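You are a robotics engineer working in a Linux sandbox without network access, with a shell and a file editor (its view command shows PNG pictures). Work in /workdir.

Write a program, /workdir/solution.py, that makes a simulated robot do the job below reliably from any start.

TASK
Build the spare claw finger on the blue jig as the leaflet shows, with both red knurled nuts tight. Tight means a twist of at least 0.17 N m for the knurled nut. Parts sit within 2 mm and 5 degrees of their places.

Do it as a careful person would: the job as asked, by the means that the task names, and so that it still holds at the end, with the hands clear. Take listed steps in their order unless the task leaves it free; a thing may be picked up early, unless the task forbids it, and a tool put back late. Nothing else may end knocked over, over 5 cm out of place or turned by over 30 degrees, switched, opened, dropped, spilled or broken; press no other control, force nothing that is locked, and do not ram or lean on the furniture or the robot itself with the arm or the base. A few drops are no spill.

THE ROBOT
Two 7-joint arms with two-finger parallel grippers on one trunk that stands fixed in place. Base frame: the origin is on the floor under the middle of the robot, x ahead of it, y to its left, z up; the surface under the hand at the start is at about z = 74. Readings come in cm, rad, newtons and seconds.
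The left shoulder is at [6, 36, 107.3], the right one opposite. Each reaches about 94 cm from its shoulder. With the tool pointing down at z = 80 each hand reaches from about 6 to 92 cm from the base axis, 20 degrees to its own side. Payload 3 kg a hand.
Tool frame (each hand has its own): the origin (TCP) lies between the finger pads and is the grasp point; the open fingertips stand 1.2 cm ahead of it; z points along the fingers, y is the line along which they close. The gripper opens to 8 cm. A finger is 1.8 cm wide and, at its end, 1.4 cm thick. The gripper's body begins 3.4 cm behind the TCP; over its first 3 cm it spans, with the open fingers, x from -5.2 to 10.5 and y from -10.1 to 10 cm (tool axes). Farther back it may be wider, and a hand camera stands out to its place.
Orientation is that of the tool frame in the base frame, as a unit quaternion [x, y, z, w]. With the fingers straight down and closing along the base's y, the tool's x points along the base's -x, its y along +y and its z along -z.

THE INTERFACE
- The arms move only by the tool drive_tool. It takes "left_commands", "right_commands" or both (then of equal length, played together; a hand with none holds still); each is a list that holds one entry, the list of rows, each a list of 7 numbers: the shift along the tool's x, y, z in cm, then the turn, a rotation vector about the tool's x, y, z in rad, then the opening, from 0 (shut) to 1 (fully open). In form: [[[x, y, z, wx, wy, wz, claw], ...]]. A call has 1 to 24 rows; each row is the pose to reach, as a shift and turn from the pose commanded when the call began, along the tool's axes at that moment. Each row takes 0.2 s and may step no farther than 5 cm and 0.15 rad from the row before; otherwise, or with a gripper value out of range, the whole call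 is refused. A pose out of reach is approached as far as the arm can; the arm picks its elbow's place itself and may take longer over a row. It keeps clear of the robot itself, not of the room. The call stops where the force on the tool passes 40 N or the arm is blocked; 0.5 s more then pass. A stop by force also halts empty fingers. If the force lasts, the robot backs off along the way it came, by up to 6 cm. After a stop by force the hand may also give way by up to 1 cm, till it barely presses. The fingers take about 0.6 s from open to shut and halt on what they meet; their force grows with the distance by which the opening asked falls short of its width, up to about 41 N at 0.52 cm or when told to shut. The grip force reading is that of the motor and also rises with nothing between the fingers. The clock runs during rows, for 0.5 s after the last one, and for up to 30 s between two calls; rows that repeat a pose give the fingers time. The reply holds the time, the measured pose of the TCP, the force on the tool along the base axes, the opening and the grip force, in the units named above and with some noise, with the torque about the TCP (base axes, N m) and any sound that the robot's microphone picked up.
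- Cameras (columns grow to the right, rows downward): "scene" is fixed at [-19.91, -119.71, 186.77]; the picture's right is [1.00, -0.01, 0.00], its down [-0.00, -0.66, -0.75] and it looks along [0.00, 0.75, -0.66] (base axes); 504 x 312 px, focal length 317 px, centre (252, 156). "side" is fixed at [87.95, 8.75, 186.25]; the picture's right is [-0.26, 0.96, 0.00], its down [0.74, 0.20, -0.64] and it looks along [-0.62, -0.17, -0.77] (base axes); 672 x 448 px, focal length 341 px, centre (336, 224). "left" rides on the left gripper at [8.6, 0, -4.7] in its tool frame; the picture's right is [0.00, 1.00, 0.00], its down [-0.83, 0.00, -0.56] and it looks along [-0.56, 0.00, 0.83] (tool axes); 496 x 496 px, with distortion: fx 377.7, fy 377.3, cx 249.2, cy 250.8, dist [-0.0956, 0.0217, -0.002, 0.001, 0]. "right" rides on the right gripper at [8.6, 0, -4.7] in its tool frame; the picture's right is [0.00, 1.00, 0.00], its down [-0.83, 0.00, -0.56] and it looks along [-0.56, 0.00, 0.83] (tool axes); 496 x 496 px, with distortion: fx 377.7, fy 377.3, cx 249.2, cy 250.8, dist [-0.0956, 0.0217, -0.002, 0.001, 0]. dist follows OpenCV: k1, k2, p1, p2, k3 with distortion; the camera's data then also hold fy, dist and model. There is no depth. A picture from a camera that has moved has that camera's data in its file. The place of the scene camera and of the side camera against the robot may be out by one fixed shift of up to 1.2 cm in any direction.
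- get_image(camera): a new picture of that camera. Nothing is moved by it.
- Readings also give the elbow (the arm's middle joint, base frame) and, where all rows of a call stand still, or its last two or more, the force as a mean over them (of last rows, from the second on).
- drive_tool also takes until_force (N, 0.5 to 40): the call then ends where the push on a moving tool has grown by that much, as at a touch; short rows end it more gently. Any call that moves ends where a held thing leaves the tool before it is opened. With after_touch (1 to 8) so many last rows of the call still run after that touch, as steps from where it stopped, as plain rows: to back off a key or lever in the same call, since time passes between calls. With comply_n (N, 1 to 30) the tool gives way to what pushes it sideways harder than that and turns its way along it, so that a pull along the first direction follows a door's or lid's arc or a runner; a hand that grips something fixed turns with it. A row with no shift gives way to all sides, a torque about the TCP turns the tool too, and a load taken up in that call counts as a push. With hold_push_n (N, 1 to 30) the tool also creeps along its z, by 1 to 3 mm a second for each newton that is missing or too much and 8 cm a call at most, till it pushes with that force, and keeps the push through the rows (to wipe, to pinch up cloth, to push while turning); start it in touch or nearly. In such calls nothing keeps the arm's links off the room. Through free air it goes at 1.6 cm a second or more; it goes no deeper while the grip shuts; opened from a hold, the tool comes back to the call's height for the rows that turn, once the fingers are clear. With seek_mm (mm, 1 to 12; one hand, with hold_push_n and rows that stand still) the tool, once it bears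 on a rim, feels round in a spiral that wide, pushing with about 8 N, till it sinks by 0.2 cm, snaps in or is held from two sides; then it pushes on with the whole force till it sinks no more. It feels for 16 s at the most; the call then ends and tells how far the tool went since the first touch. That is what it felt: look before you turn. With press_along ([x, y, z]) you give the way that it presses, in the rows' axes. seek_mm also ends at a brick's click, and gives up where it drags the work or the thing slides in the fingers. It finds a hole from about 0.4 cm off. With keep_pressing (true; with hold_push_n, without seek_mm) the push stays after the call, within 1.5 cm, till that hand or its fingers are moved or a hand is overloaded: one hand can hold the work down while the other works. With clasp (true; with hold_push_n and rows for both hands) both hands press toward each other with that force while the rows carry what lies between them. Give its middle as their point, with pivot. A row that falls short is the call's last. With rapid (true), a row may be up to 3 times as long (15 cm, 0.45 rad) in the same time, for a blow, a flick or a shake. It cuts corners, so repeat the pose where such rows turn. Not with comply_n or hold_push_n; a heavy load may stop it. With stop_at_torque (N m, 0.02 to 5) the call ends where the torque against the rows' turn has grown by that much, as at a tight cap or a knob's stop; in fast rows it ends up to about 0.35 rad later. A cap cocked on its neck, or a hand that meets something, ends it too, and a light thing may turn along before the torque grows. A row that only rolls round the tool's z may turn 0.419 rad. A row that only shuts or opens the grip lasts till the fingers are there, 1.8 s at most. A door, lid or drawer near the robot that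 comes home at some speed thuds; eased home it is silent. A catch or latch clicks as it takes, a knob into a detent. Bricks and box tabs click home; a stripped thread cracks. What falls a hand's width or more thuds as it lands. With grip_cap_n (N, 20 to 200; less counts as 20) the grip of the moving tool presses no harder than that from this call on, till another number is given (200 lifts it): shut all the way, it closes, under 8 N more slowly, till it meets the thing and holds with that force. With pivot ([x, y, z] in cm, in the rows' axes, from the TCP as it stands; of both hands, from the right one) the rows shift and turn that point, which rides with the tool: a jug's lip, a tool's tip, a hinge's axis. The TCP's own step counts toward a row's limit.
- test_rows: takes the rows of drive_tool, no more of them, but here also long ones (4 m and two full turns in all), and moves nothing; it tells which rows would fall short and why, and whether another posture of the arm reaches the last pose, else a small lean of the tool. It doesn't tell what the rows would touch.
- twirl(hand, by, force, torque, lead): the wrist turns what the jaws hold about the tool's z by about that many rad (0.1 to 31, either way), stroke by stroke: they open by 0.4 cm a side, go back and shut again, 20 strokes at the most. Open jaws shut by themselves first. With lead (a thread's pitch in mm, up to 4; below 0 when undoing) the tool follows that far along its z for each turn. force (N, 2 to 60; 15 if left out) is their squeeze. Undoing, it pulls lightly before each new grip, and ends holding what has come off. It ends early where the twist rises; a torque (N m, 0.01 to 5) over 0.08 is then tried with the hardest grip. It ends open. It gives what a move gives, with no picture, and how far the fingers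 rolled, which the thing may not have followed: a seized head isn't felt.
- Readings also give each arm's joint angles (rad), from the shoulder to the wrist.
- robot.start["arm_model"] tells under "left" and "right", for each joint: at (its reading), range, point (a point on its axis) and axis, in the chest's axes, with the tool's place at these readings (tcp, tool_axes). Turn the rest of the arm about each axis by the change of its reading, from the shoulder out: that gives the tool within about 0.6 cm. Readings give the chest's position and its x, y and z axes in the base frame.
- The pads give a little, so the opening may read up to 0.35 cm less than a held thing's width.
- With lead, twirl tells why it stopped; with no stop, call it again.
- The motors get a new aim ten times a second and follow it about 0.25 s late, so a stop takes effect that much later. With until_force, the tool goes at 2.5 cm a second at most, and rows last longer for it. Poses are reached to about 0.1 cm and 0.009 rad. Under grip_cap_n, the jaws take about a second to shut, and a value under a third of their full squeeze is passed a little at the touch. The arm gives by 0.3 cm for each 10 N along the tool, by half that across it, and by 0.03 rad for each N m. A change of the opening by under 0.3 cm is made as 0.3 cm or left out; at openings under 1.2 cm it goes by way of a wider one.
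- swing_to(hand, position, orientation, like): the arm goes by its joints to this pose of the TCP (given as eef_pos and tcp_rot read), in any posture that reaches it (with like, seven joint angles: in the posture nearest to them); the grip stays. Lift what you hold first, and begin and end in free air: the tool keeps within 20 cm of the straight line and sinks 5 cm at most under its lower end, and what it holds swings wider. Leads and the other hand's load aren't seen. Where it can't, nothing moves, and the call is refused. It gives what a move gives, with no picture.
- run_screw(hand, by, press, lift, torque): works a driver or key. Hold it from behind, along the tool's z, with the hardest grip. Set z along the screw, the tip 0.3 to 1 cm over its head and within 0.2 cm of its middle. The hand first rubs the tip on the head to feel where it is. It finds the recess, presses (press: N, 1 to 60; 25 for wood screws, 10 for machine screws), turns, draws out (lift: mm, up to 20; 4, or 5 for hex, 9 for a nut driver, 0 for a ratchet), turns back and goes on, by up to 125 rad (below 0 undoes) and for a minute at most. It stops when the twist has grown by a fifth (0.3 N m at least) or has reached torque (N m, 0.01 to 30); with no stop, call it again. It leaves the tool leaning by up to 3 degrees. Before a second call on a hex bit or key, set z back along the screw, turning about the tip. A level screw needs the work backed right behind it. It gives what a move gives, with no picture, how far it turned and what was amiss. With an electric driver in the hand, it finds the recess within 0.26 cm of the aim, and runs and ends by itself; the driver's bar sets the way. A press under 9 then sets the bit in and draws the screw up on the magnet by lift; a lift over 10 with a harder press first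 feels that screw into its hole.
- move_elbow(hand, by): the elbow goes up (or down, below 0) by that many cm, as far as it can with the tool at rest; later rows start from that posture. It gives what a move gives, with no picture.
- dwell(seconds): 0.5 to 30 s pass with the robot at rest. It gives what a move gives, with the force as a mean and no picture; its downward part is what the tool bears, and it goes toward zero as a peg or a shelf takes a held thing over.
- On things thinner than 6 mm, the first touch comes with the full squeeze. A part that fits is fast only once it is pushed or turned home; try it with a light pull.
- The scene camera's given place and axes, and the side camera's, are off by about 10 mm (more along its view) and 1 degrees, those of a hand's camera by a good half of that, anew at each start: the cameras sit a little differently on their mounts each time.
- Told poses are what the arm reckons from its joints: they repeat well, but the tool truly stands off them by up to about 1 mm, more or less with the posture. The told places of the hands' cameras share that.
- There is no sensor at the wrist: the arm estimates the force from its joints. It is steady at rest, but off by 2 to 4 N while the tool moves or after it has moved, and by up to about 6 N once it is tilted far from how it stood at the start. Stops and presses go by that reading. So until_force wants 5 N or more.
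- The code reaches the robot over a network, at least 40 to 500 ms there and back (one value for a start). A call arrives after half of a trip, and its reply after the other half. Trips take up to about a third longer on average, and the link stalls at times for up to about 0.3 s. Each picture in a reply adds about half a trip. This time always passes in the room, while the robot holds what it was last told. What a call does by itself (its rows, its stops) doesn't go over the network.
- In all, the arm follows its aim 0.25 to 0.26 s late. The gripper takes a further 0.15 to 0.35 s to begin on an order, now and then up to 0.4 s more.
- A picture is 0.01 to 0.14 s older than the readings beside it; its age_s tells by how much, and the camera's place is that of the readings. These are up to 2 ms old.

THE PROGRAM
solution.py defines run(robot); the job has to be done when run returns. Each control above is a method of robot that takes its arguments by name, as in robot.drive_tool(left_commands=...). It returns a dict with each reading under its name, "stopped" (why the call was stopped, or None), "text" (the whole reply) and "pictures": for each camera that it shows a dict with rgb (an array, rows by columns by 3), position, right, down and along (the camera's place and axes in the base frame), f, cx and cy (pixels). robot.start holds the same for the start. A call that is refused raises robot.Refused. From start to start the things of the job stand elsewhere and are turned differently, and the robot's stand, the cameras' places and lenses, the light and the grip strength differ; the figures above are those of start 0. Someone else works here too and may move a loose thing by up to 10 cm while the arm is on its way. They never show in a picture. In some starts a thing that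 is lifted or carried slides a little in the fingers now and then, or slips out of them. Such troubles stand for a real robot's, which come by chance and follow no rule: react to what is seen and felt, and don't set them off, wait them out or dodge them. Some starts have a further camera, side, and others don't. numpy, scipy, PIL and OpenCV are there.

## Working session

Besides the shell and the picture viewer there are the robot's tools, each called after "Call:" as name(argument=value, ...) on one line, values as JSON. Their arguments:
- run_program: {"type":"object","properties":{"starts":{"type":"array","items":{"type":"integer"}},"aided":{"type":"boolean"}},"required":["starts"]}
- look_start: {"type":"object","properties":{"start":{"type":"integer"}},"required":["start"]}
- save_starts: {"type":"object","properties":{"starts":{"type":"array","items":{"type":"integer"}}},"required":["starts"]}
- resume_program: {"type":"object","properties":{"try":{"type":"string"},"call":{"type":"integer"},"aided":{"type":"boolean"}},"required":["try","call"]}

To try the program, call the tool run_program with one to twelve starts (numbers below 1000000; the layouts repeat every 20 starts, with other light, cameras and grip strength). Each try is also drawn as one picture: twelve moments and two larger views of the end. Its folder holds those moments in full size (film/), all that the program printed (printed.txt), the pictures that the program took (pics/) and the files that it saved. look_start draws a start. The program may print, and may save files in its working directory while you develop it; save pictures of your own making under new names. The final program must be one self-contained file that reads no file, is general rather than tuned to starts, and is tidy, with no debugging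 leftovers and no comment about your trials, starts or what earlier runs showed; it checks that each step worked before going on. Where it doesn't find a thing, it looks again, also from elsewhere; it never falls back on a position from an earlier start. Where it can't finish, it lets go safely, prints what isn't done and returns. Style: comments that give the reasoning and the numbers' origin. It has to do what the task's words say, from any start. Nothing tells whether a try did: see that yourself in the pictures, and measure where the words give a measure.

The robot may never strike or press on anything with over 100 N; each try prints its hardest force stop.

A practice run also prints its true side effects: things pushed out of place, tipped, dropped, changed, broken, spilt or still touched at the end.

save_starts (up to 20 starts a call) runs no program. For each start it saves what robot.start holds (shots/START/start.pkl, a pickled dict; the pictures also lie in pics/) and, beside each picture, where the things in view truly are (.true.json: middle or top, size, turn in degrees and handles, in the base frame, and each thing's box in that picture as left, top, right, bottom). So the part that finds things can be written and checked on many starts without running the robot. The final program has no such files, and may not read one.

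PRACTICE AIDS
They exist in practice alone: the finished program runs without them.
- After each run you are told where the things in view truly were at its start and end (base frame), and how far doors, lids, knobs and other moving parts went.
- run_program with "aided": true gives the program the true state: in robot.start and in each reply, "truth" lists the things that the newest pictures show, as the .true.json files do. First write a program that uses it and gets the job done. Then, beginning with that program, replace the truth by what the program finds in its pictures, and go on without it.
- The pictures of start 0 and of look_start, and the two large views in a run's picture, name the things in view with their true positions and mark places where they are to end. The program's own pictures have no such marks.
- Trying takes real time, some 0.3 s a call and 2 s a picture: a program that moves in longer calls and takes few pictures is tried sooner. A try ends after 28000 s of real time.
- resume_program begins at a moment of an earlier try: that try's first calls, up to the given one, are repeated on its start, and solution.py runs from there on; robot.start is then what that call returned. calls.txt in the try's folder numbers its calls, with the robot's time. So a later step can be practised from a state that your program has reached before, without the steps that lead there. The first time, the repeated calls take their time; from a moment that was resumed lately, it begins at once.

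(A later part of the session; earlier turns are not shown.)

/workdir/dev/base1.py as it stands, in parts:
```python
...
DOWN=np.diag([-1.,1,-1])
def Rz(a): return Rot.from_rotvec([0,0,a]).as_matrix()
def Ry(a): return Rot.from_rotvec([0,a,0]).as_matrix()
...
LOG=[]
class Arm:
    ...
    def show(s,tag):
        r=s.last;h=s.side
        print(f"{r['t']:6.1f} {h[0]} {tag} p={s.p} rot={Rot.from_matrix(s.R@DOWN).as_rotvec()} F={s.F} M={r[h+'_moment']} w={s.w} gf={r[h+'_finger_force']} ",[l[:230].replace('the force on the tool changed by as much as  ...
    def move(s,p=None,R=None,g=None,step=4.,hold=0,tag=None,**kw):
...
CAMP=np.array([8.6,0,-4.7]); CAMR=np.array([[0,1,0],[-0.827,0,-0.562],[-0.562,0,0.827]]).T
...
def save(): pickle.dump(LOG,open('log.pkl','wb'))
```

```bash
cd /workdir; cat runs/013_start16/printed.txt | cut -c1-300
```

```text
 819.5 r at p=[54.38 -0.57 81.23] rot=[-0.002  0.004  1.496] F=[-0.7 -0.6  1.4] M=[-0.06, -0.17, 0.26] w=3.51 gf=0.1  
 820.7 r grip p=[54.35 -0.59 81.32] rot=[0.004 0.002 1.496] F=[-1.1 -0.5  2. ] M=[-0.06, -0.08, 0.14] w=2.17 gf=33.9  
 822.6 r push12 p=[54.34 -0.59 81.32] rot=[0.004 0.002 1.496] F=[-0.6 -0.8  2.2] M=[-0.07, -0.1, 0.15] w=2.17 gf=34.1  ['stopped in row 6 (right hand): TOUCH']
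 824.4 r push12 p=[54.34 -0.59 81.32] rot=[0.004 0.002 1.496] F=[-0.1 -0.6  1.8] M=[-0.06, -0.12, 0.17] w=2.17 gf=33.9  ['stopped in row 6 (right hand): TOUCH']
 825.5 r open p=[54.34 -0.59 81.31] rot=[0.004 0.002 1.496] F=[ 0.  -0.5  1.7] M=[-0.04, -0.07, 0.05] w=3.57 gf=0.0  
 828.6 r at p=[54.31 -0.63 80.68] rot=[-0.004  0.004  1.499] F=[ 0.5 -0.3  1.8] M=[-0.15, 0.03, 0.26] w=3.57 gf=0.0  
 832.7 r tq 0.15 p=[54.32 -0.63 80.72] rot=[-0.002  0.006  1.148] F=[-0.7  0.2  3.3] M=[-0.01, -0.3, 0.0] w=2.2 gf=34.1  ['stopped in row 8 (right hand): the torque grew by the amount asked; the commanded pose is now the measured one']
 834.6 r tq 0.2 p=[54.32 -0.63 80.73] rot=[-0.004  0.006  1.084] F=[0.  0.1 1.6] M=[-0.05, -0.1, 0.12] w=2.2 gf=34.1  ['stopped in row 3 (right hand): the torque grew by the amount asked; the commanded pose is now the measured one']
 836.4 r tq 0.25 p=[54.33 -0.63 80.73] rot=[-0.004  0.006  1.052] F=[-0.7  0.3  1.8] M=[-0.11, -0.21, 0.07] w=2.2 gf=33.5  ['stopped in row 3 (right hand): the torque grew by the amount asked; the commanded pose is now the measured one']
 838.3 r tq 0.3 p=[54.33 -0.62 80.73] rot=[-0.002  0.004  0.985] F=[-0.2  1.4  2.5] M=[-0.28, -0.1, 0.2] w=2.2 gf=33.6  ['stopped in row 3 (right hand): the torque grew by the amount asked; the commanded pose is now the measured one']
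 841.2 r tq 0.35 p=[54.3  -0.64 80.73] rot=[-0.002  0.006  0.599] F=[ 0.  -1.1  1.2] M=[0.04, -0.11, 0.32] w=2.2 gf=34.0  
 845.0 r tq 0.4 p=[54.28 -0.63 80.76] rot=[0.    0.004 0.198] F=[ 0.2 -0.4  1. ] M=[-0.03, 0.0, 0.54] w=2.2 gf=34.2  
 846.2 r open p=[54.28 -0.63 80.76] rot=[0.    0.004 0.188] F=[ 0.2 -0.4  0.9] M=[-0.01, -0.05, 0.41] w=3.6 gf=0.1  
     TRUE knurled nut [54.3, -0.6, 79.9] -68.0 0
 874.7 r twirl p=[54.32 -0.63 80.74] rot=[ 0.     0.006 -0.04 ] F=[-1.4 -0.5  1.3] M=[-0.13, -0.13, 0.04] w=3.51 gf=0.0  ['fingers rolled: 2.286', 'strokes: 4', 'stopped: the twist at the wrist rose to the torque asked for']
     TRUE knurled nut [54.3, -0.6, 79.9] -68.0 0
 889.7 r twirl p=[54.32 -0.63 80.75] rot=[ 0.     0.004 -0.464] F=[ 0.5 -1.1  1. ] M=[-0.07, -0.14, 0.24] w=3.51 gf=0.1  ['fingers rolled: 0.332', 'strokes: 2', 'stopped: the twist at the wrist rose to the torque asked for']
     TRUE knurled nut [54.3, -0.6, 79.9] -63.0 0
```

```bash
cd /workdir; cat > dev/truth.py <<'EOF'
import json,glob,pickle,numpy as np
def truth(s):
    T={}
    for f in glob.glob(f'/workdir/shots/{s}/pics/*.true.json'):
        for t in json.load(open(f))['things']:
            T[(t['name'],tuple(t['centre']))]=t
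    return list(T.values())
if __name__=='__main__':
  for s in range(20):
    T=truth(s);J=np.array([t for t in T if t['name']=='finger jig'][0]['centre']);J[2]=0
    L=[t for t in T if 'leaflet' in t['name']][0];B=[t for t in T if t['name']=='bolt board'][0]
    d=pickle.load(open(f'/workdir/shots/{s}/start.pkl','rb'))
    print(s,'jig',J[:2],'leaf',np.round(L['centre']-J,1)[:2],L['yaw'],'board',np.round(B['centre']-J,1)[:2],B['yaw'],'L',d['left_eef_pos'],'R',d['right_eef_pos'])
    print('    ',' | '.join('%s %.0f,%.0f,%.1f t%s'%(t['name'].split()[-1][:4],*(t['centre']-J),t.get('tilt')) for t in sorted(T,key=lambda t:t['name']) if t['name'].split()[-1] in('bolt','spacer','bushing','roller','nut')))
EOF
python dev/truth.py; python - <<'EOF'
import sys;sys.path.insert(0,'/workdir/dev')
from truth import *
for t in truth(3): print(t)
EOF
```

```text
0 jig [53.5 -3. ] leaf [24.7  0.4] -78.0 board [ -3.  -24.5] -90.0 L [48.32, 4.4, 101.9] R [54.22, -36.99, 104.96]
     spac 5,-36,75.0 t0 | spac -8,-33,76.1 t0 | roll -5,-29,76.4 t0 | bolt -6,-20,77.1 t0 | bolt 6,-19,77.1 t0 | nut -12,-20,75.8 t0 | nut -4,-15,75.1 t55 | bush 8,-25,74.8 t90
1 jig [58.5  7. ] leaf [28.1 -0.3] -98.0 board [ -1.6 -23.4] -103.0 L [55.93, 15.48, 101.34] R [54.98, -28.33, 98.96]
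     spac 5,-36,74.7 t90 | spac -10,-30,76.1 t0 | roll 7,-15,75.3 t25 | bolt -3,-19,77.1 t0 | nut 7,-24,75.9 t3 | nut -12,-24,75.0 t48 | bush -2,-28,76.5 t0
2 jig [58.5 12. ] leaf [29.7  0.5] -96.0 board [ -3.  -24.5] -90.0 L [55.62, 25.32, 98.81] R [63.89, -23.96, 104.37]
     spac 2,-37,75.0 t0 | roll -8,-13,75.1 t90 | bolt -0,-20,77.1 t0 | nut -13,-17,75.0 t30 | nut 3,-14,75.0 t25 | bush 1,-28,76.5 t0
3 jig [58.5  2. ] leaf [32.6 -0.8] -80.0 board [ -3.  -24.5] -90.0 L [56.23, 18.57, 101.59] R [46.37, -30.34, 106.6]
     spac -14,-33,75.0 t0 | spac -11,-35,75.0 t0 | roll 0,-26,76.4 t25 | bolt 8,-19,74.4 t94 | bolt 9,-28,74.4 t94 | nut -12,-29,75.8 t0 | nut -8,-21,75.8 t0 | bush -12,-16,76.5 t0
4 jig [58.5  2. ] leaf [26.8 -0.7] -83.0 board [ -3.  -24.5] -90.0 L [61.11, 17.17, 98.53] R [49.7, -32.95, 99.11]
     spac 7,-33,75.0 t0 | spac -3,-36,75.0 t0 | roll -11,-29,76.4 t0 | bolt -14,-19,74.4 t94 | bolt -6,-19,77.1 t0 | nut -0,-26,75.9 t4 | nut -6,-27,75.8 t0 | bush 7,-18,75.2 t127
5 jig [53.5 17. ] leaf [26.5  1.1] -80.0 board [ -3.  -24.5] -90.0 L [62.23, 29.3, 98.74] R [51.83, -11.18, 99.45]
     spac 4,-33,76.1 t0 | spac -8,-36,75.0 t0 | roll 0,-26,76.5 t61 | bolt 7,-23,76.0 t0 | bolt 8,-13,74.4 t94 | nut -6,-14,75.0 t26 | bush -8,-28,76.5 t0
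{'name': 'hex bolt', 'centre': [67.0, -16.9, 74.4], 'size': [1.0, 1.2, 4.0], 'yaw': -91.0, 'tilt': 94, 'foot_top_z': [73.5, 75.3]}
{'name': 'finger plate', 'centre': [54.8, 29.8, 76.3], 'size': [19.2, 5.8, 0.4], 'yaw': -98.0, 'tilt': 0, 'foot_top_z': [76.1, 76.5], 'box': [277, 66, 509, 164]}
{'name': 'black spacer', 'centre': [44.4, -31.3, 75.0], 'size': [1.3, 1.3, 2.0], 'yaw': -66.0, 'tilt': 0, 'foot_top_z': [74.0, 76.0]}
{'name': 'hex bolt', 'centre': [67.1, -25.8, 74.4], 'size': [1.0, 1.2, 4.0], 'yaw': 165.0, 'tilt': 94, 'foot_top_z': [73.8, 75.0]}
{'name': 'finger plate', 'centre': [63.2, 28.7, 76.3], 'size': [19.2, 5.8, 0.4], 'yaw': -98.0, 'tilt': 0, 'foot_top_z': [76.1, 76.5], 'box': [260, 168, 471, 243]}
{'name': 'black spacer', 'centre': [47.8, -33.0, 75.0], 'size': [1.3, 1.3, 2.0], 'yaw': -77.0, 'tilt': 0, 'foot_top_z': [74.0, 76.0]}
{'name': 'pivot bushing', 'centre': [46.7, -14.4, 76.5], 'size': [1.6, 1.6, 2.7], 'yaw': 7.0, 'tilt': 0, 'foot_top_z': [75.1, 77.8]}
{'name': 'grip roller', 'centre': [58.6, -23.7, 76.4], 'size': [2.2, 2.2, 2.7], 'yaw': -13.0, 'tilt': 25, 'foot_top_z': [74.6, 78.2]}
{'name': 'knurled nut', 'centre': [47.0, -26.7, 75.8], 'size': [2.3, 2.3, 1.5], 'yaw': 142.0, 'tilt': 0, 'foot_top_z': [75.1, 76.6]}
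{'name': 'knurled nut', 'centre': [50.8, -18.6, 75.8], 'size': [2.3, 2.3, 1.5], 'yaw': -143.0, 'tilt': 0, 'foot_top_z': [75.1, 76.6]}
{'name': 'plate board', 'centre': [59.1, 28.8, 75.0], 'size': [22.0, 18.0, 2.1], 'yaw': -98.0, 'tilt': 0, 'foot_top_z': [74.0, 76.1], 'box': [238, 25, 510, 257]}
{'name': 'finger jig', 'centre': [58.5, 2.0, 75.2], 'size': [22.0, 9.0, 2.4], 'yaw': -90.0, 'tilt': 0, 'foot_top_z': [74.0, 76.4], 'box': [-10, 94, 200, 198]}
{'name': 'bolt board', 'centre': [55.5, -22.5, 75.1], 'size': [18.0, 18.0, 2.3], 'yaw': -90.0, 'tilt': 0, 'foot_top_z': [74.0, 76.3]}
{'name': 'claw finger leaflet', 'centre': [91.1, 1.2, 87.3], 'size': [42.0, 19.3, 26.5], 'yaw': -80.0, 'tilt': 0, 'foot_top_z': [74.0, 100.5], 'box': [-9, 307, 290, 509]}
{'name': 'team t-shirt', 'centre': [83.5, 40.8, 76.6], 'corners': [[72.0, 37.3, 74.3], [84.8, 25.9, 74.8], [95.9, 44.2, 74.6], [82.8, 54.2, 77.0]], 'top_z': 82.0, 'own_corners': [[89.0, 43.1, 74.6], [86.4, 38.5, 74.2], [82.6, 44.2, 74.1], [83.6, 26.2, 74.7]], 'lies_open': 0.2, 'neck': [79.5, 37.0, 74.2], 'box': [310, 272, 509, 400]}Traceback (most recent call last):
  File "/workdir/dev/truth.py", line 11, in <module>
    L=[t for t in T if 'leaflet' in t['name']][0];B=[t for t in T if t['name']=='bolt board'][0]
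      ~~~~~~~~~~~~~~~~~~~~~~~~~~~~~~~~~~~~~~~~^^^
IndexError: list index out of range
```

```bash
cd /workdir; sed -i "s/L=\[t for t in T if 'leaflet' in t\['name'\]\]\[0\];/L=([t for t in T if 'leaflet' in t['name']]+[dict(centre=[0,0,0],yaw=0)])[0];/" dev/truth.py; python dev/truth.py | tail -28
```

```text
6 jig [53.5  2. ] leaf [-53.5  -2. ] 0 board [ -3.  -24.5] -90.0 L [40.83, 4.74, 105.26] R [53.17, -35.72, 101.04]
     spac 9,-33,75.0 t0 | roll -0,-20,76.5 t58 | bolt 6,-19,77.1 t0 | bolt 3,-16,77.1 t0 | nut -9,-19,75.8 t0 | nut -9,-24,75.8 t0 | bush 1,-29,76.5 t0
7 jig [53.5 12. ] leaf [33.1 -0.8] -84.0 board [ -3.3 -24.6] -95.0 L [62.06, 20.54, 108.58] R [53.98, -24.97, 106.2]
     spac 8,-38,75.0 t0 | spac -8,-37,75.0 t0 | roll -12,-23,76.4 t0 | bolt -5,-15,76.0 t0 | bolt -6,-22,77.1 t0 | bush 8,-24,74.8 t90
8 jig [53.5 17. ] leaf [28.7  0.2] -105.0 board [ -1.3 -23.8] -81.0 L [46.43, 33.55, 99.84] R [65.57, -13.47, 106.95]
     spac -5,-30,76.1 t0 | spac 5,-39,75.0 t0 | roll 2,-24,76.4 t0 | bolt 6,-15,77.1 t0 | nut -12,-16,75.0 t24 | nut -5,-12,74.7 t180 | bush -9,-21,76.5 t0
9 jig [58.5  7. ] leaf [23.5 -2.6] -90.0 board [ -3.  -24.5] -90.0 L [57.19, 20.33, 106.89] R [49.57, -25.02, 98.39]
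     spac -16,-31,75.0 t0 | spac -8,-33,76.1 t0 | roll -9,-25,76.4 t0 | bolt 0,-27,77.1 t0 | bolt -7,-15,76.0 t0 | nut 7,-30,75.0 t24 | nut 7,-15,75.1 t90 | bush -12,-30,76.5 t0
10 jig [58.5  7. ] leaf [31.1 -0.9] -92.0 board [ -2.5 -24.6] -92.0 L [64.45, 19.95, 101.49] R [54.12, -33.31, 104.73]
     spac -6,-34,75.0 t0 | spac -6,-39,75.0 t0 | bolt 0,-24,77.1 t0 | bolt 6,-26,77.1 t0 | nut -8,-24,75.8 t0 | bush -14,-21,74.8 t90
11 jig [63.5  7. ] leaf [-63.5  -7. ] 0 board [ -3.6 -24.9] -85.0 L [56.45, 23.75, 108.49] R [58.61, -29.58, 106.32]
     spac -8,-32,76.1 t0 | spac -2,-40,75.0 t0 | roll -14,-24,75.3 t25 | bolt -12,-14,74.4 t94 | bolt 4,-13,74.9 t77 | nut -10,-20,75.8 t0 | nut -9,-24,75.8 t0 | bush 0,-28,76.5 t0
12 jig [53.5  7. ] leaf [30.9  0.7] -99.0 board [ -3.  -24.5] -90.0 L [57.69, 18.39, 100.49] R [57.21, -26.29, 106.07]
     spac 11,-30,75.0 t0 | spac -5,-38,75.0 t0 | roll 3,-28,76.4 t25 | bolt -5,-25,77.1 t0 | nut -1,-28,75.8 t0 | bush 0,-14,74.8 t90
13 jig [53.5  7. ] leaf [30.7  1.1] -100.0 board [ -3.  -24.5] -90.0 L [60.1, 27.24, 102.0] R [48.4, -22.48, 104.85]
     spac -4,-36,75.0 t0 | spac -8,-35,75.0 t0 | roll -0,-23,76.4 t25 | bolt 7,-27,76.0 t0 | bolt -3,-28,77.1 t0 | nut -6,-14,75.0 t26 | nut -12,-24,75.8 t0 | bush 0,-17,76.5 t0
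14 jig [53.5  7. ] leaf [31.8  0. ] -96.0 board [ -0.8 -24.6] -94.0 L [58.52, 19.18, 108.59] R [62.5, -29.1, 101.52]
     spac 5,-39,75.0 t0 | roll 3,-23,76.5 t63 | bolt 6,-15,76.0 t0
15 jig [58.5  7. ] leaf [-58.5  -7. ] 0 board [ -3.  -24.5] -90.0 L [49.25, 18.73, 99.86] R [54.92, -32.59, 99.69]
     spac -10,-36,75.0 t0 | spac -10,-30,76.1 t0 | roll -7,-19,76.2 t90 | bolt -7,-12,74.4 t94 | nut -11,-26,75.8 t0 | nut -0,-29,75.8 t0
16 jig [53.5  7. ] leaf [24.6  0.1] -93.0 board [ -3.  -24.5] -90.0 L [53.99, 21.04, 104.94] R [46.28, -26.56, 106.96]
     spac 8,-35,75.0 t0 | spac -8,-36,75.0 t0 | roll -6,-19,76.4 t0 | bolt 6,-22,77.1 t0 | bolt 4,-29,77.1 t0 | nut -10,-16,75.8 t0 | nut -10,-24,75.8 t0 | bush 5,-13,74.8 t90
17 jig [53.5  2. ] leaf [32.8  0.5] -104.0 board [ -3.  -24.5] -90.0 L [54.19, 16.46, 99.83] R [52.97, -31.06, 100.76]
     spac 5,-31,76.1 t0 | spac 6,-36,75.0 t0 | roll 0,-30,76.4 t0 | bolt -8,-17,77.1 t0 | bolt 2,-15,76.0 t0 | bush 7,-19,75.4 t0
18 jig [53.5  7. ] leaf [22.8  0.8] -91.0 board [ -2.9 -24.2] -91.0 L [60.47, 16.7, 107.12] R [62.77, -28.11, 99.03]
     spac 1,-33,76.1 t0 | spac 13,-31,75.0 t0 | nut -1,-29,75.8 t0 | bush 7,-16,75.4 t0
19 jig [58.5 12. ] leaf [34.6  1.3] -98.0 board [ -3.  -24.5] -90.0 L [61.95, 25.19, 107.47] R [58.03, -31.36, 105.31]
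     spac -5,-36,75.0 t0 | spac -1,-37,75.0 t0 | roll -14,-24,75.1 t90 | bolt 5,-20,77.1 t0 | nut 0,-26,75.8 t0 | nut 7,-28,74.9 t23 | bush -9,-22,76.5 t0
```

View /workdir/start0/pics/000_right.png

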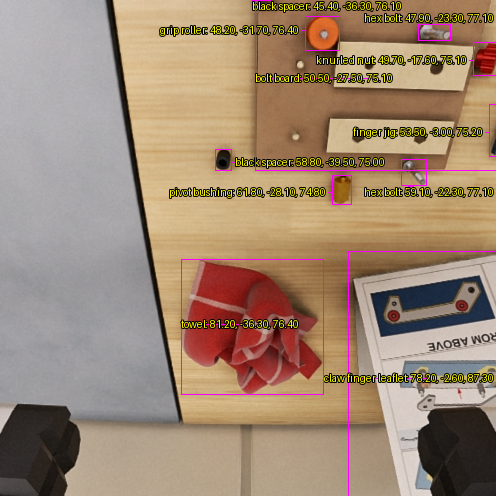

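```bash
cd /workdir; cp dev/base1.py solution.py; cat >> solution.py <<'EOF'
KINDS=('hex bolt','black spacer','pivot bushing','grip roller','knurled nut')
TR={}
def shot(A,tag):
    r=A.r.get_image(camera=A.side)
    LOG.append(dict(side=A.side,tag=tag,read={k:v for k,v in A.last.items() if k not in('pictures','truth','text')},pic=r['pictures'][A.side],truth=r.get('truth',[])))
    note(r)
def note(r):
    for t in r.get('truth',[]): TR[(t['name'],tuple(np.round(t['centre'],0)))]=t
def go(A,p,R,g):
    # roll rows may be longer than others, but keep it simple
    while True:
        w=Rot.from_matrix(A.R.T@R).as_rotvec()
        A.move(p,R,g=g,step=4.8)
        if np.linalg.norm(w)<24*.14: break
    if np.linalg.norm(A.p-p)>.5: A.show('SHORT %s'%p)
def vw(A,T,yaw,pitch,dist,g,tag):
    Rm=Rz(np.radians(yaw))@Ry(pitch)@DOWN
    go(A,np.array(T)-Rm@CAMR[:,2]*dist-Rm@CAMP,Rm,g);shot(A,tag)
def find(n): return [t for k,t in TR.items() if k[0]==n]
def run(robot):
    L=Arm(robot,'left');R=Arm(robot,'right');note(robot.start)
    LOG.append(dict(tag='start',start={k:v for k,v in robot.start.items()}))
    J=np.array(find('finger jig')[0]['centre']);J[2]=75
    go(R,[45,J[1]-42,100],DOWN,1)
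    for yaw,pitch,d,g in ((0,0,24,1),(55,0,22,.6),(-70,.6,24,.3),(-130,0,22,.1)): vw(L,J,yaw,pitch,d,g,'cal')
    T=J+[-3,27,1]
    for yaw,pitch,d in ((-90,.5,32),(0,.2,32)): vw(L,T,yaw,pitch,d,1,'plates')
    for t in find('finger plate'):
        a=np.radians(t['yaw']+90);P=np.array(t['centre'])+Rz(a)@np.array([1.76,-1.4,0])
        for dz in (12,5):
            go(L,P+[0,0,dz],Rz(a-np.pi/2)@DOWN,.45);shot(L,'plate')
        go(L,P+[0,0,8],L.R,.45)
    go(L,[45,J[1]+42,100],DOWN,1)
    for yaw,pitch,d,g in ((0,0,24,1),(-55,0,22,.6),(70,.6,24,.3),(130,0,22,.1)): vw(R,J,yaw,pitch,d,g,'cal')
    T=J+[-2,-26,0]
    for yaw,pitch,d in ((90,.1,33),(45,.6,35),(0,.1,33),(-55,.1,33)): vw(R,T,yaw,pitch,d,1,'survey')
    parts=[t for n in KINDS for t in find(n)];parts.sort(key=lambda t:t['centre'][1])
    lf=find('claw finger leaflet')[0];a=np.radians(lf['yaw']+90);n=np.array([np.cos(a),np.sin(a),0])
    yaws=[-35,55]
    for t in parts:
        for yaw in yaws:
            P=np.array(t['centre']);P[2]=83.5
            over=(P-lf['centre'])@n+9.65-(87-74)*.36+10.5+1.5
            if over>0 and abs((P-lf['centre'])@[-n[1],n[0],0])<33: P=P-n*over
            go(R,P,Rz(np.radians(yaw))@DOWN,.5);shot(R,'close %s %s'%(t['name'],t['centre']))
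        yaws=yaws[::-1]
    print(len(parts),'parts')
    save()
EOF
```

```text
(no output)
```

Call:
run_program(starts=[20,21,22,23], aided=true)

```text
start 20: the program ran to its end; ended at 86 s after 72 calls; force stops 0; side effects: none; picture: runs/014_start20/film.png
truly, at the start (base frame, cm): hex bolt middle [47.9, -23.3, 77.1], turned 118.0 degrees; finger plate middle [45.5, 21.9, 76.3], turned -77.0 degrees; black spacer middle [58.8, -39.5, 75.0], turned -78.0 degrees; hex bolt middle [59.1, -22.3, 77.1], turned -26.0 degrees; finger plate middle [53.7, 23.8, 76.3], turned -77.0 degrees; black spacer middle [45.4, -36.3, 76.1], turned 80.0 degrees; pivot bushing middle [61.9, -28.1, 74.8], turned 90.0 degrees; grip roller middle [48.2, -31.7, 76.4], turned -8.0 degrees; knurled nut middle [41.8, -23.3, 75.8], turned -43.0 degrees; knurled nut middle [49.7, -17.5, 75.1], turned -14.0 degrees; finger jig middle [53.5, -3.0, 75.2], turned -90.0 degrees; claw finger leaflet middle [78.2, -2.5, 87.3], turned -78.0 degrees; bolt board middle [50.5, -27.5, 75.1], turned -90.0 degrees; plate board middle [49.8, 22.5, 75.0], turned -77.0 degrees; towel middle [81.2, -36.3, 76.4], its own corners [[86.4, -37.1, 74.1], [89.2, -29.0, 76.4], [85.7, -29.7, 76.6], [70.8, -42.6, 74.1]], 22% lying open
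truly, at the end (base frame, cm): hex bolt middle [47.9, -23.3, 77.1], turned 118.0 degrees; finger plate middle [45.5, 21.9, 76.3], turned -77.0 degrees; black spacer middle [58.8, -39.5, 75.0], turned -78.0 degrees; hex bolt middle [59.1, -22.3, 77.1], turned -26.0 degrees; finger plate middle [53.7, 23.8, 76.3], turned -77.0 degrees; black spacer middle [45.4, -36.3, 76.1], turned 80.0 degrees; pivot bushing middle [61.9, -28.1, 74.8], turned 90.0 degrees; grip roller middle [44.2, -28.9, 76.2], turned 55.0 degrees; knurled nut middle [41.8, -23.3, 75.8], turned -43.0 degrees; knurled nut middle [49.7, -17.5, 75.1], turned -14.0 degrees; bolt board middle [50.5, -27.5, 75.1], turned -90.0 degrees; finger jig middle [53.5, -3.0, 75.2], turned -90.0 degrees; folded team t-shirt middle [48.9, 52.7, 77.1], turned -89.0 degrees; folded team t-shirt middle [49.8, 53.2, 75.0], turned -91.0 degrees; plate board middle [49.8, 22.5, 75.0], turned -77.0 degrees; claw finger leaflet middle [78.2, -2.5, 87.3], turned -78.0 degrees
8 parts

start 21: the program ran to its end; ended at 91 s after 72 calls; force stops 0; side effects: none; picture: runs/014_start21/film.png
truly, at the start (base frame, cm): hex bolt middle [49.6, -8.5, 77.1], turned 0.0 degrees; finger plate middle [49.8, 33.1, 76.3], turned -72.0 degrees; black spacer middle [63.4, -28.5, 74.7], turned -164.0 degrees; hex bolt middle [55.3, -11.6, 77.1], turned 156.0 degrees; finger plate middle [57.8, 35.7, 76.3], turned -72.0 degrees; black spacer middle [48.6, -22.8, 76.1], turned 112.0 degrees; pivot bushing middle [56.8, -21.2, 76.5], turned 176.0 degrees; grip roller middle [65.9, -7.9, 75.3], turned -114.0 degrees; knurled nut middle [65.3, -16.8, 75.9], turned -84.0 degrees; knurled nut middle [46.2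, -17.1, 75.0], turned 87.0 degrees; finger jig middle [58.5, 7.0, 75.2], turned -90.0 degrees; bolt board middle [56.9, -16.4, 75.1], turned -103.0 degrees; plate board middle [54.0, 34.1, 75.0], turned -72.0 degrees; claw finger leaflet middle [86.6, 6.7, 87.3], turned -98.0 degrees; towel middle [86.2, -26.3, 76.4], its own corners [[91.3, -27.1, 74.1], [94.2, -19.0, 76.4], [90.7, -19.7, 76.6], [75.8, -32.6, 74.1]], 22% lying open
truly, at the end (base frame, cm): finger plate middle [49.8, 33.1, 76.3], turned -72.0 degrees; hex bolt middle [55.3, -11.6, 77.1], turned 156.0 degrees; finger plate middle [57.8, 35.7, 76.3], turned -72.0 degrees; grip roller middle [65.9, -7.9, 75.3], turned -114.0 degrees; knurled nut middle [65.3, -16.8, 75.9], turned -84.0 degrees; bolt board middle [56.9, -16.4, 75.1], turned -103.0 degrees; finger jig middle [58.5, 7.0, 75.2], turned -90.0 degrees; claw finger leaflet middle [86.6, 6.7, 87.3], turned -98.0 degrees; folded team t-shirt middle [53.9, 62.7, 77.1], turned -89.0 degrees; towel middle [86.2, -26.3, 76.4], its own corners [[91.3, -27.1, 74.1], [94.2, -19.0, 76.4], [90.7, -19.7, 76.6], [75.8, -32.6, 74.1]], 22% lying open; folded team t-shirt middle [54.8, 63.2, 75.0], turned -91.0 degrees; plate board middle [54.0, 34.1, 75.0], turned -72.0 degrees
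  37.5 r SHORT [60.046 11.246 90.262] p=[58.86 10.83 89.72] rot=[-0.265  0.38   0.517] F=[2.2 0.6 0.7] M=[-0.09, 0.13, -0.05] w=2.42 gf=0.1  ['right hand out of reach, approached as far as the arm can: row 12 (row 12: the arm is stretched; short by 0.3 cm and 0.122 rad)']
8 parts

start 22: the program ran to its end; ended at 96 s after 72 calls; force stops 0; side effects: none; picture: runs/014_start22/film.png
truly, at the start (base frame, cm): hex bolt middle [48.2, -15.8, 77.1], turned -9.0 degrees; finger plate middle [46.3, 38.4, 76.3], turned -82.0 degrees; black spacer middle [45.3, -21.6, 75.0], turned 156.0 degrees; hex bolt middle [58.2, -8.2, 77.1], turned -118.0 degrees; finger plate middle [54.7, 39.6, 76.3], turned -82.0 degrees; black spacer middle [60.8, -24.8, 75.0], turned -168.0 degrees; pivot bushing middle [59.4, -16.2, 76.5], turned -76.0 degrees; grip roller middle [50.2, -0.8, 75.1], turned -177.0 degrees; knurled nut middle [45.5, -5.3, 75.0], turned 171.0 degrees; knurled nut middle [61.9, -2.5, 75.0], turned 83.0 degrees; finger jig middle [58.5, 12.0, 75.2], turned -90.0 degrees; plate board middle [50.7, 38.6, 75.0], turned -82.0 degrees; bolt board middle [55.5, -12.5, 75.1], turned -90.0 degrees; claw finger leaflet middle [88.2, 12.5, 87.3], turned -96.0 degrees; towel middle [86.2, -21.3, 76.4], its own corners [[91.3, -22.1, 74.1], [94.2, -14.0, 76.4], [90.7, -14.7, 76.6], [75.8, -27.6, 74.1]], 22% lying open
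truly, at the end (base frame, cm): hex bolt middle [48.2, -15.8, 77.1], turned -9.0 degrees; finger plate middle [46.3, 38.4, 76.3], turned -82.0 degrees; black spacer middle [45.3, -21.6, 75.0], turned 156.0 degrees; hex bolt middle [58.2, -8.2, 77.1], turned -118.0 degrees; finger plate middle [54.7, 39.6, 76.3], turned -82.0 degrees; black spacer middle [60.8, -24.8, 75.0], turned -168.0 degrees; pivot bushing middle [59.4, -16.2, 76.5], turned -76.0 degrees; grip roller middle [50.2, -0.8, 75.1], turned -177.0 degrees; knurled nut middle [45.5, -5.3, 75.0], turned 171.0 degrees; knurled nut middle [61.9, -2.5, 75.0], turned 83.0 degrees; bolt board middle [55.5, -12.5, 75.1], turned -90.0 degrees; finger jig middle [58.5, 12.0, 75.2], turned -90.0 degrees; folded team t-shirt middle [53.9, 67.7, 77.1], turned -89.0 degrees; plate board middle [50.7, 38.6, 75.0], turned -82.0 degrees; folded team t-shirt middle [54.8, 68.2, 75.0], turned -91.0 degrees; claw finger leaflet middle [88.2, 12.5, 87.3], turned -96.0 degrees
  37.9 r SHORT [60.046 16.246 90.262] p=[58.06 15.46 89.4 ] rot=[-0.193  0.284  0.086] F=[ 0.6 -0.3 -2.2] M=[-0.09, 0.04, 0.15] w=2.39 gf=0.1  ['right hand out of reach, approached as far as the arm can: row 9 (row 9: the arm is stretched; short by 0.5 cm and 0.157 rad)']
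8 parts

start 23: the program ran to its end; ended at 95 s after 72 calls; force stops 0; side effects: none; picture: runs/014_start23/film.png
truly, at the start (base frame, cm): hex bolt middle [67.0, -16.9, 74.4], turned -91.0 degrees; finger plate middle [54.8, 29.8, 76.3], turned -98.0 degrees; black spacer middle [44.4, -31.3, 75.0], turned -66.0 degrees; hex bolt middle [67.1, -25.8, 74.4], turned 165.0 degrees; finger plate middle [63.2, 28.7, 76.3], turned -98.0 degrees; black spacer middle [47.8, -33.0, 75.0], turned -77.0 degrees; pivot bushing middle [46.7, -14.4, 76.5], turned 7.0 degrees; grip roller middle [58.6, -23.7, 76.4], turned -13.0 degrees; knurled nut middle [47.0, -26.7, 75.8], turned 142.0 degrees; knurled nut middle [50.8, -18.6, 75.8], turned -143.0 degrees; bolt board middle [55.5, -22.5, 75.1], turned -90.0 degrees; plate board middle [59.1, 28.8, 75.0], turned -98.0 degrees; finger jig middle [58.5, 2.0, 75.2], turned -90.0 degrees; claw finger leaflet middle [91.1, 1.2, 87.3], turned -80.0 degrees; team t-shirt middle [83.5, 40.8, 76.6], its own corners (two of the hem, then the upper outer ends) [[89.0, 43.1, 74.6], [86.4, 38.5, 74.2], [82.6, 44.2, 74.1], [83.6, 26.2, 74.7]], the middle of its top edge [79.5, 37.0, 74.2], 20% lying open; towel middle [86.2, -31.3, 76.4], its own corners [[91.4, -32.1, 74.1], [94.2, -24.0, 76.4], [90.7, -24.7, 76.6], [75.8, -37.6, 74.1]], 22% lying open
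truly, at the end (base frame, cm): finger plate middle [54.8, 29.8, 76.3], turned -98.0 degrees; black spacer middle [44.4, -31.3, 75.0], turned -66.0 degrees; hex bolt middle [67.1, -25.8, 74.4], turned 165.0 degrees; finger plate middle [63.2, 28.7, 76.3], turned -98.0 degrees; black spacer middle [47.8, -33.0, 75.0], turned -77.0 degrees; pivot bushing middle [46.7, -14.4, 76.5], turned 7.0 degrees; grip roller middle [58.6, -23.7, 76.4], turned -13.0 degrees; knurled nut middle [47.0, -26.7, 75.8], turned 142.0 degrees; knurled nut middle [50.8, -18.6, 75.8], turned -143.0 degrees; bolt board middle [55.5, -22.5, 75.1], turned -90.0 degrees; finger jig middle [58.5, 2.0, 75.2], turned -90.0 degrees; folded team t-shirt middle [53.9, 57.7, 77.1], turned -89.0 degrees; folded team t-shirt middle [54.8, 58.2, 75.0], turned -91.0 degrees; plate board middle [59.1, 28.8, 75.0], turned -98.0 degrees; towel middle [86.2, -31.3, 76.4], its own corners [[91.4, -32.1, 74.1], [94.2, -24.0, 76.4], [90.7, -24.7, 76.6], [75.8, -37.6, 74.1]], 22% lying open
8 parts
```

```bash
cd /workdir; for r in runs/01[4-7]*; do stat -c '%y %n' $r/solution.py $r/printed.txt; done
```

```text
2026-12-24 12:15:11.606111691 +0000 runs/014_start20/solution.py
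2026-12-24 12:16:41.424089017 +0000 runs/014_start20/printed.txt
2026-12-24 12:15:12.546179233 +0000 runs/014_start21/solution.py
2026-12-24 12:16:50.433749910 +0000 runs/014_start21/printed.txt
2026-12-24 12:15:12.412692488 +0000 runs/014_start22/solution.py
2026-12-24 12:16:52.933749798 +0000 runs/014_start22/printed.txt
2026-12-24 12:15:11.219645033 +0000 runs/014_start23/solution.py
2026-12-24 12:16:51.249749873 +0000 runs/014_start23/printed.txt
```

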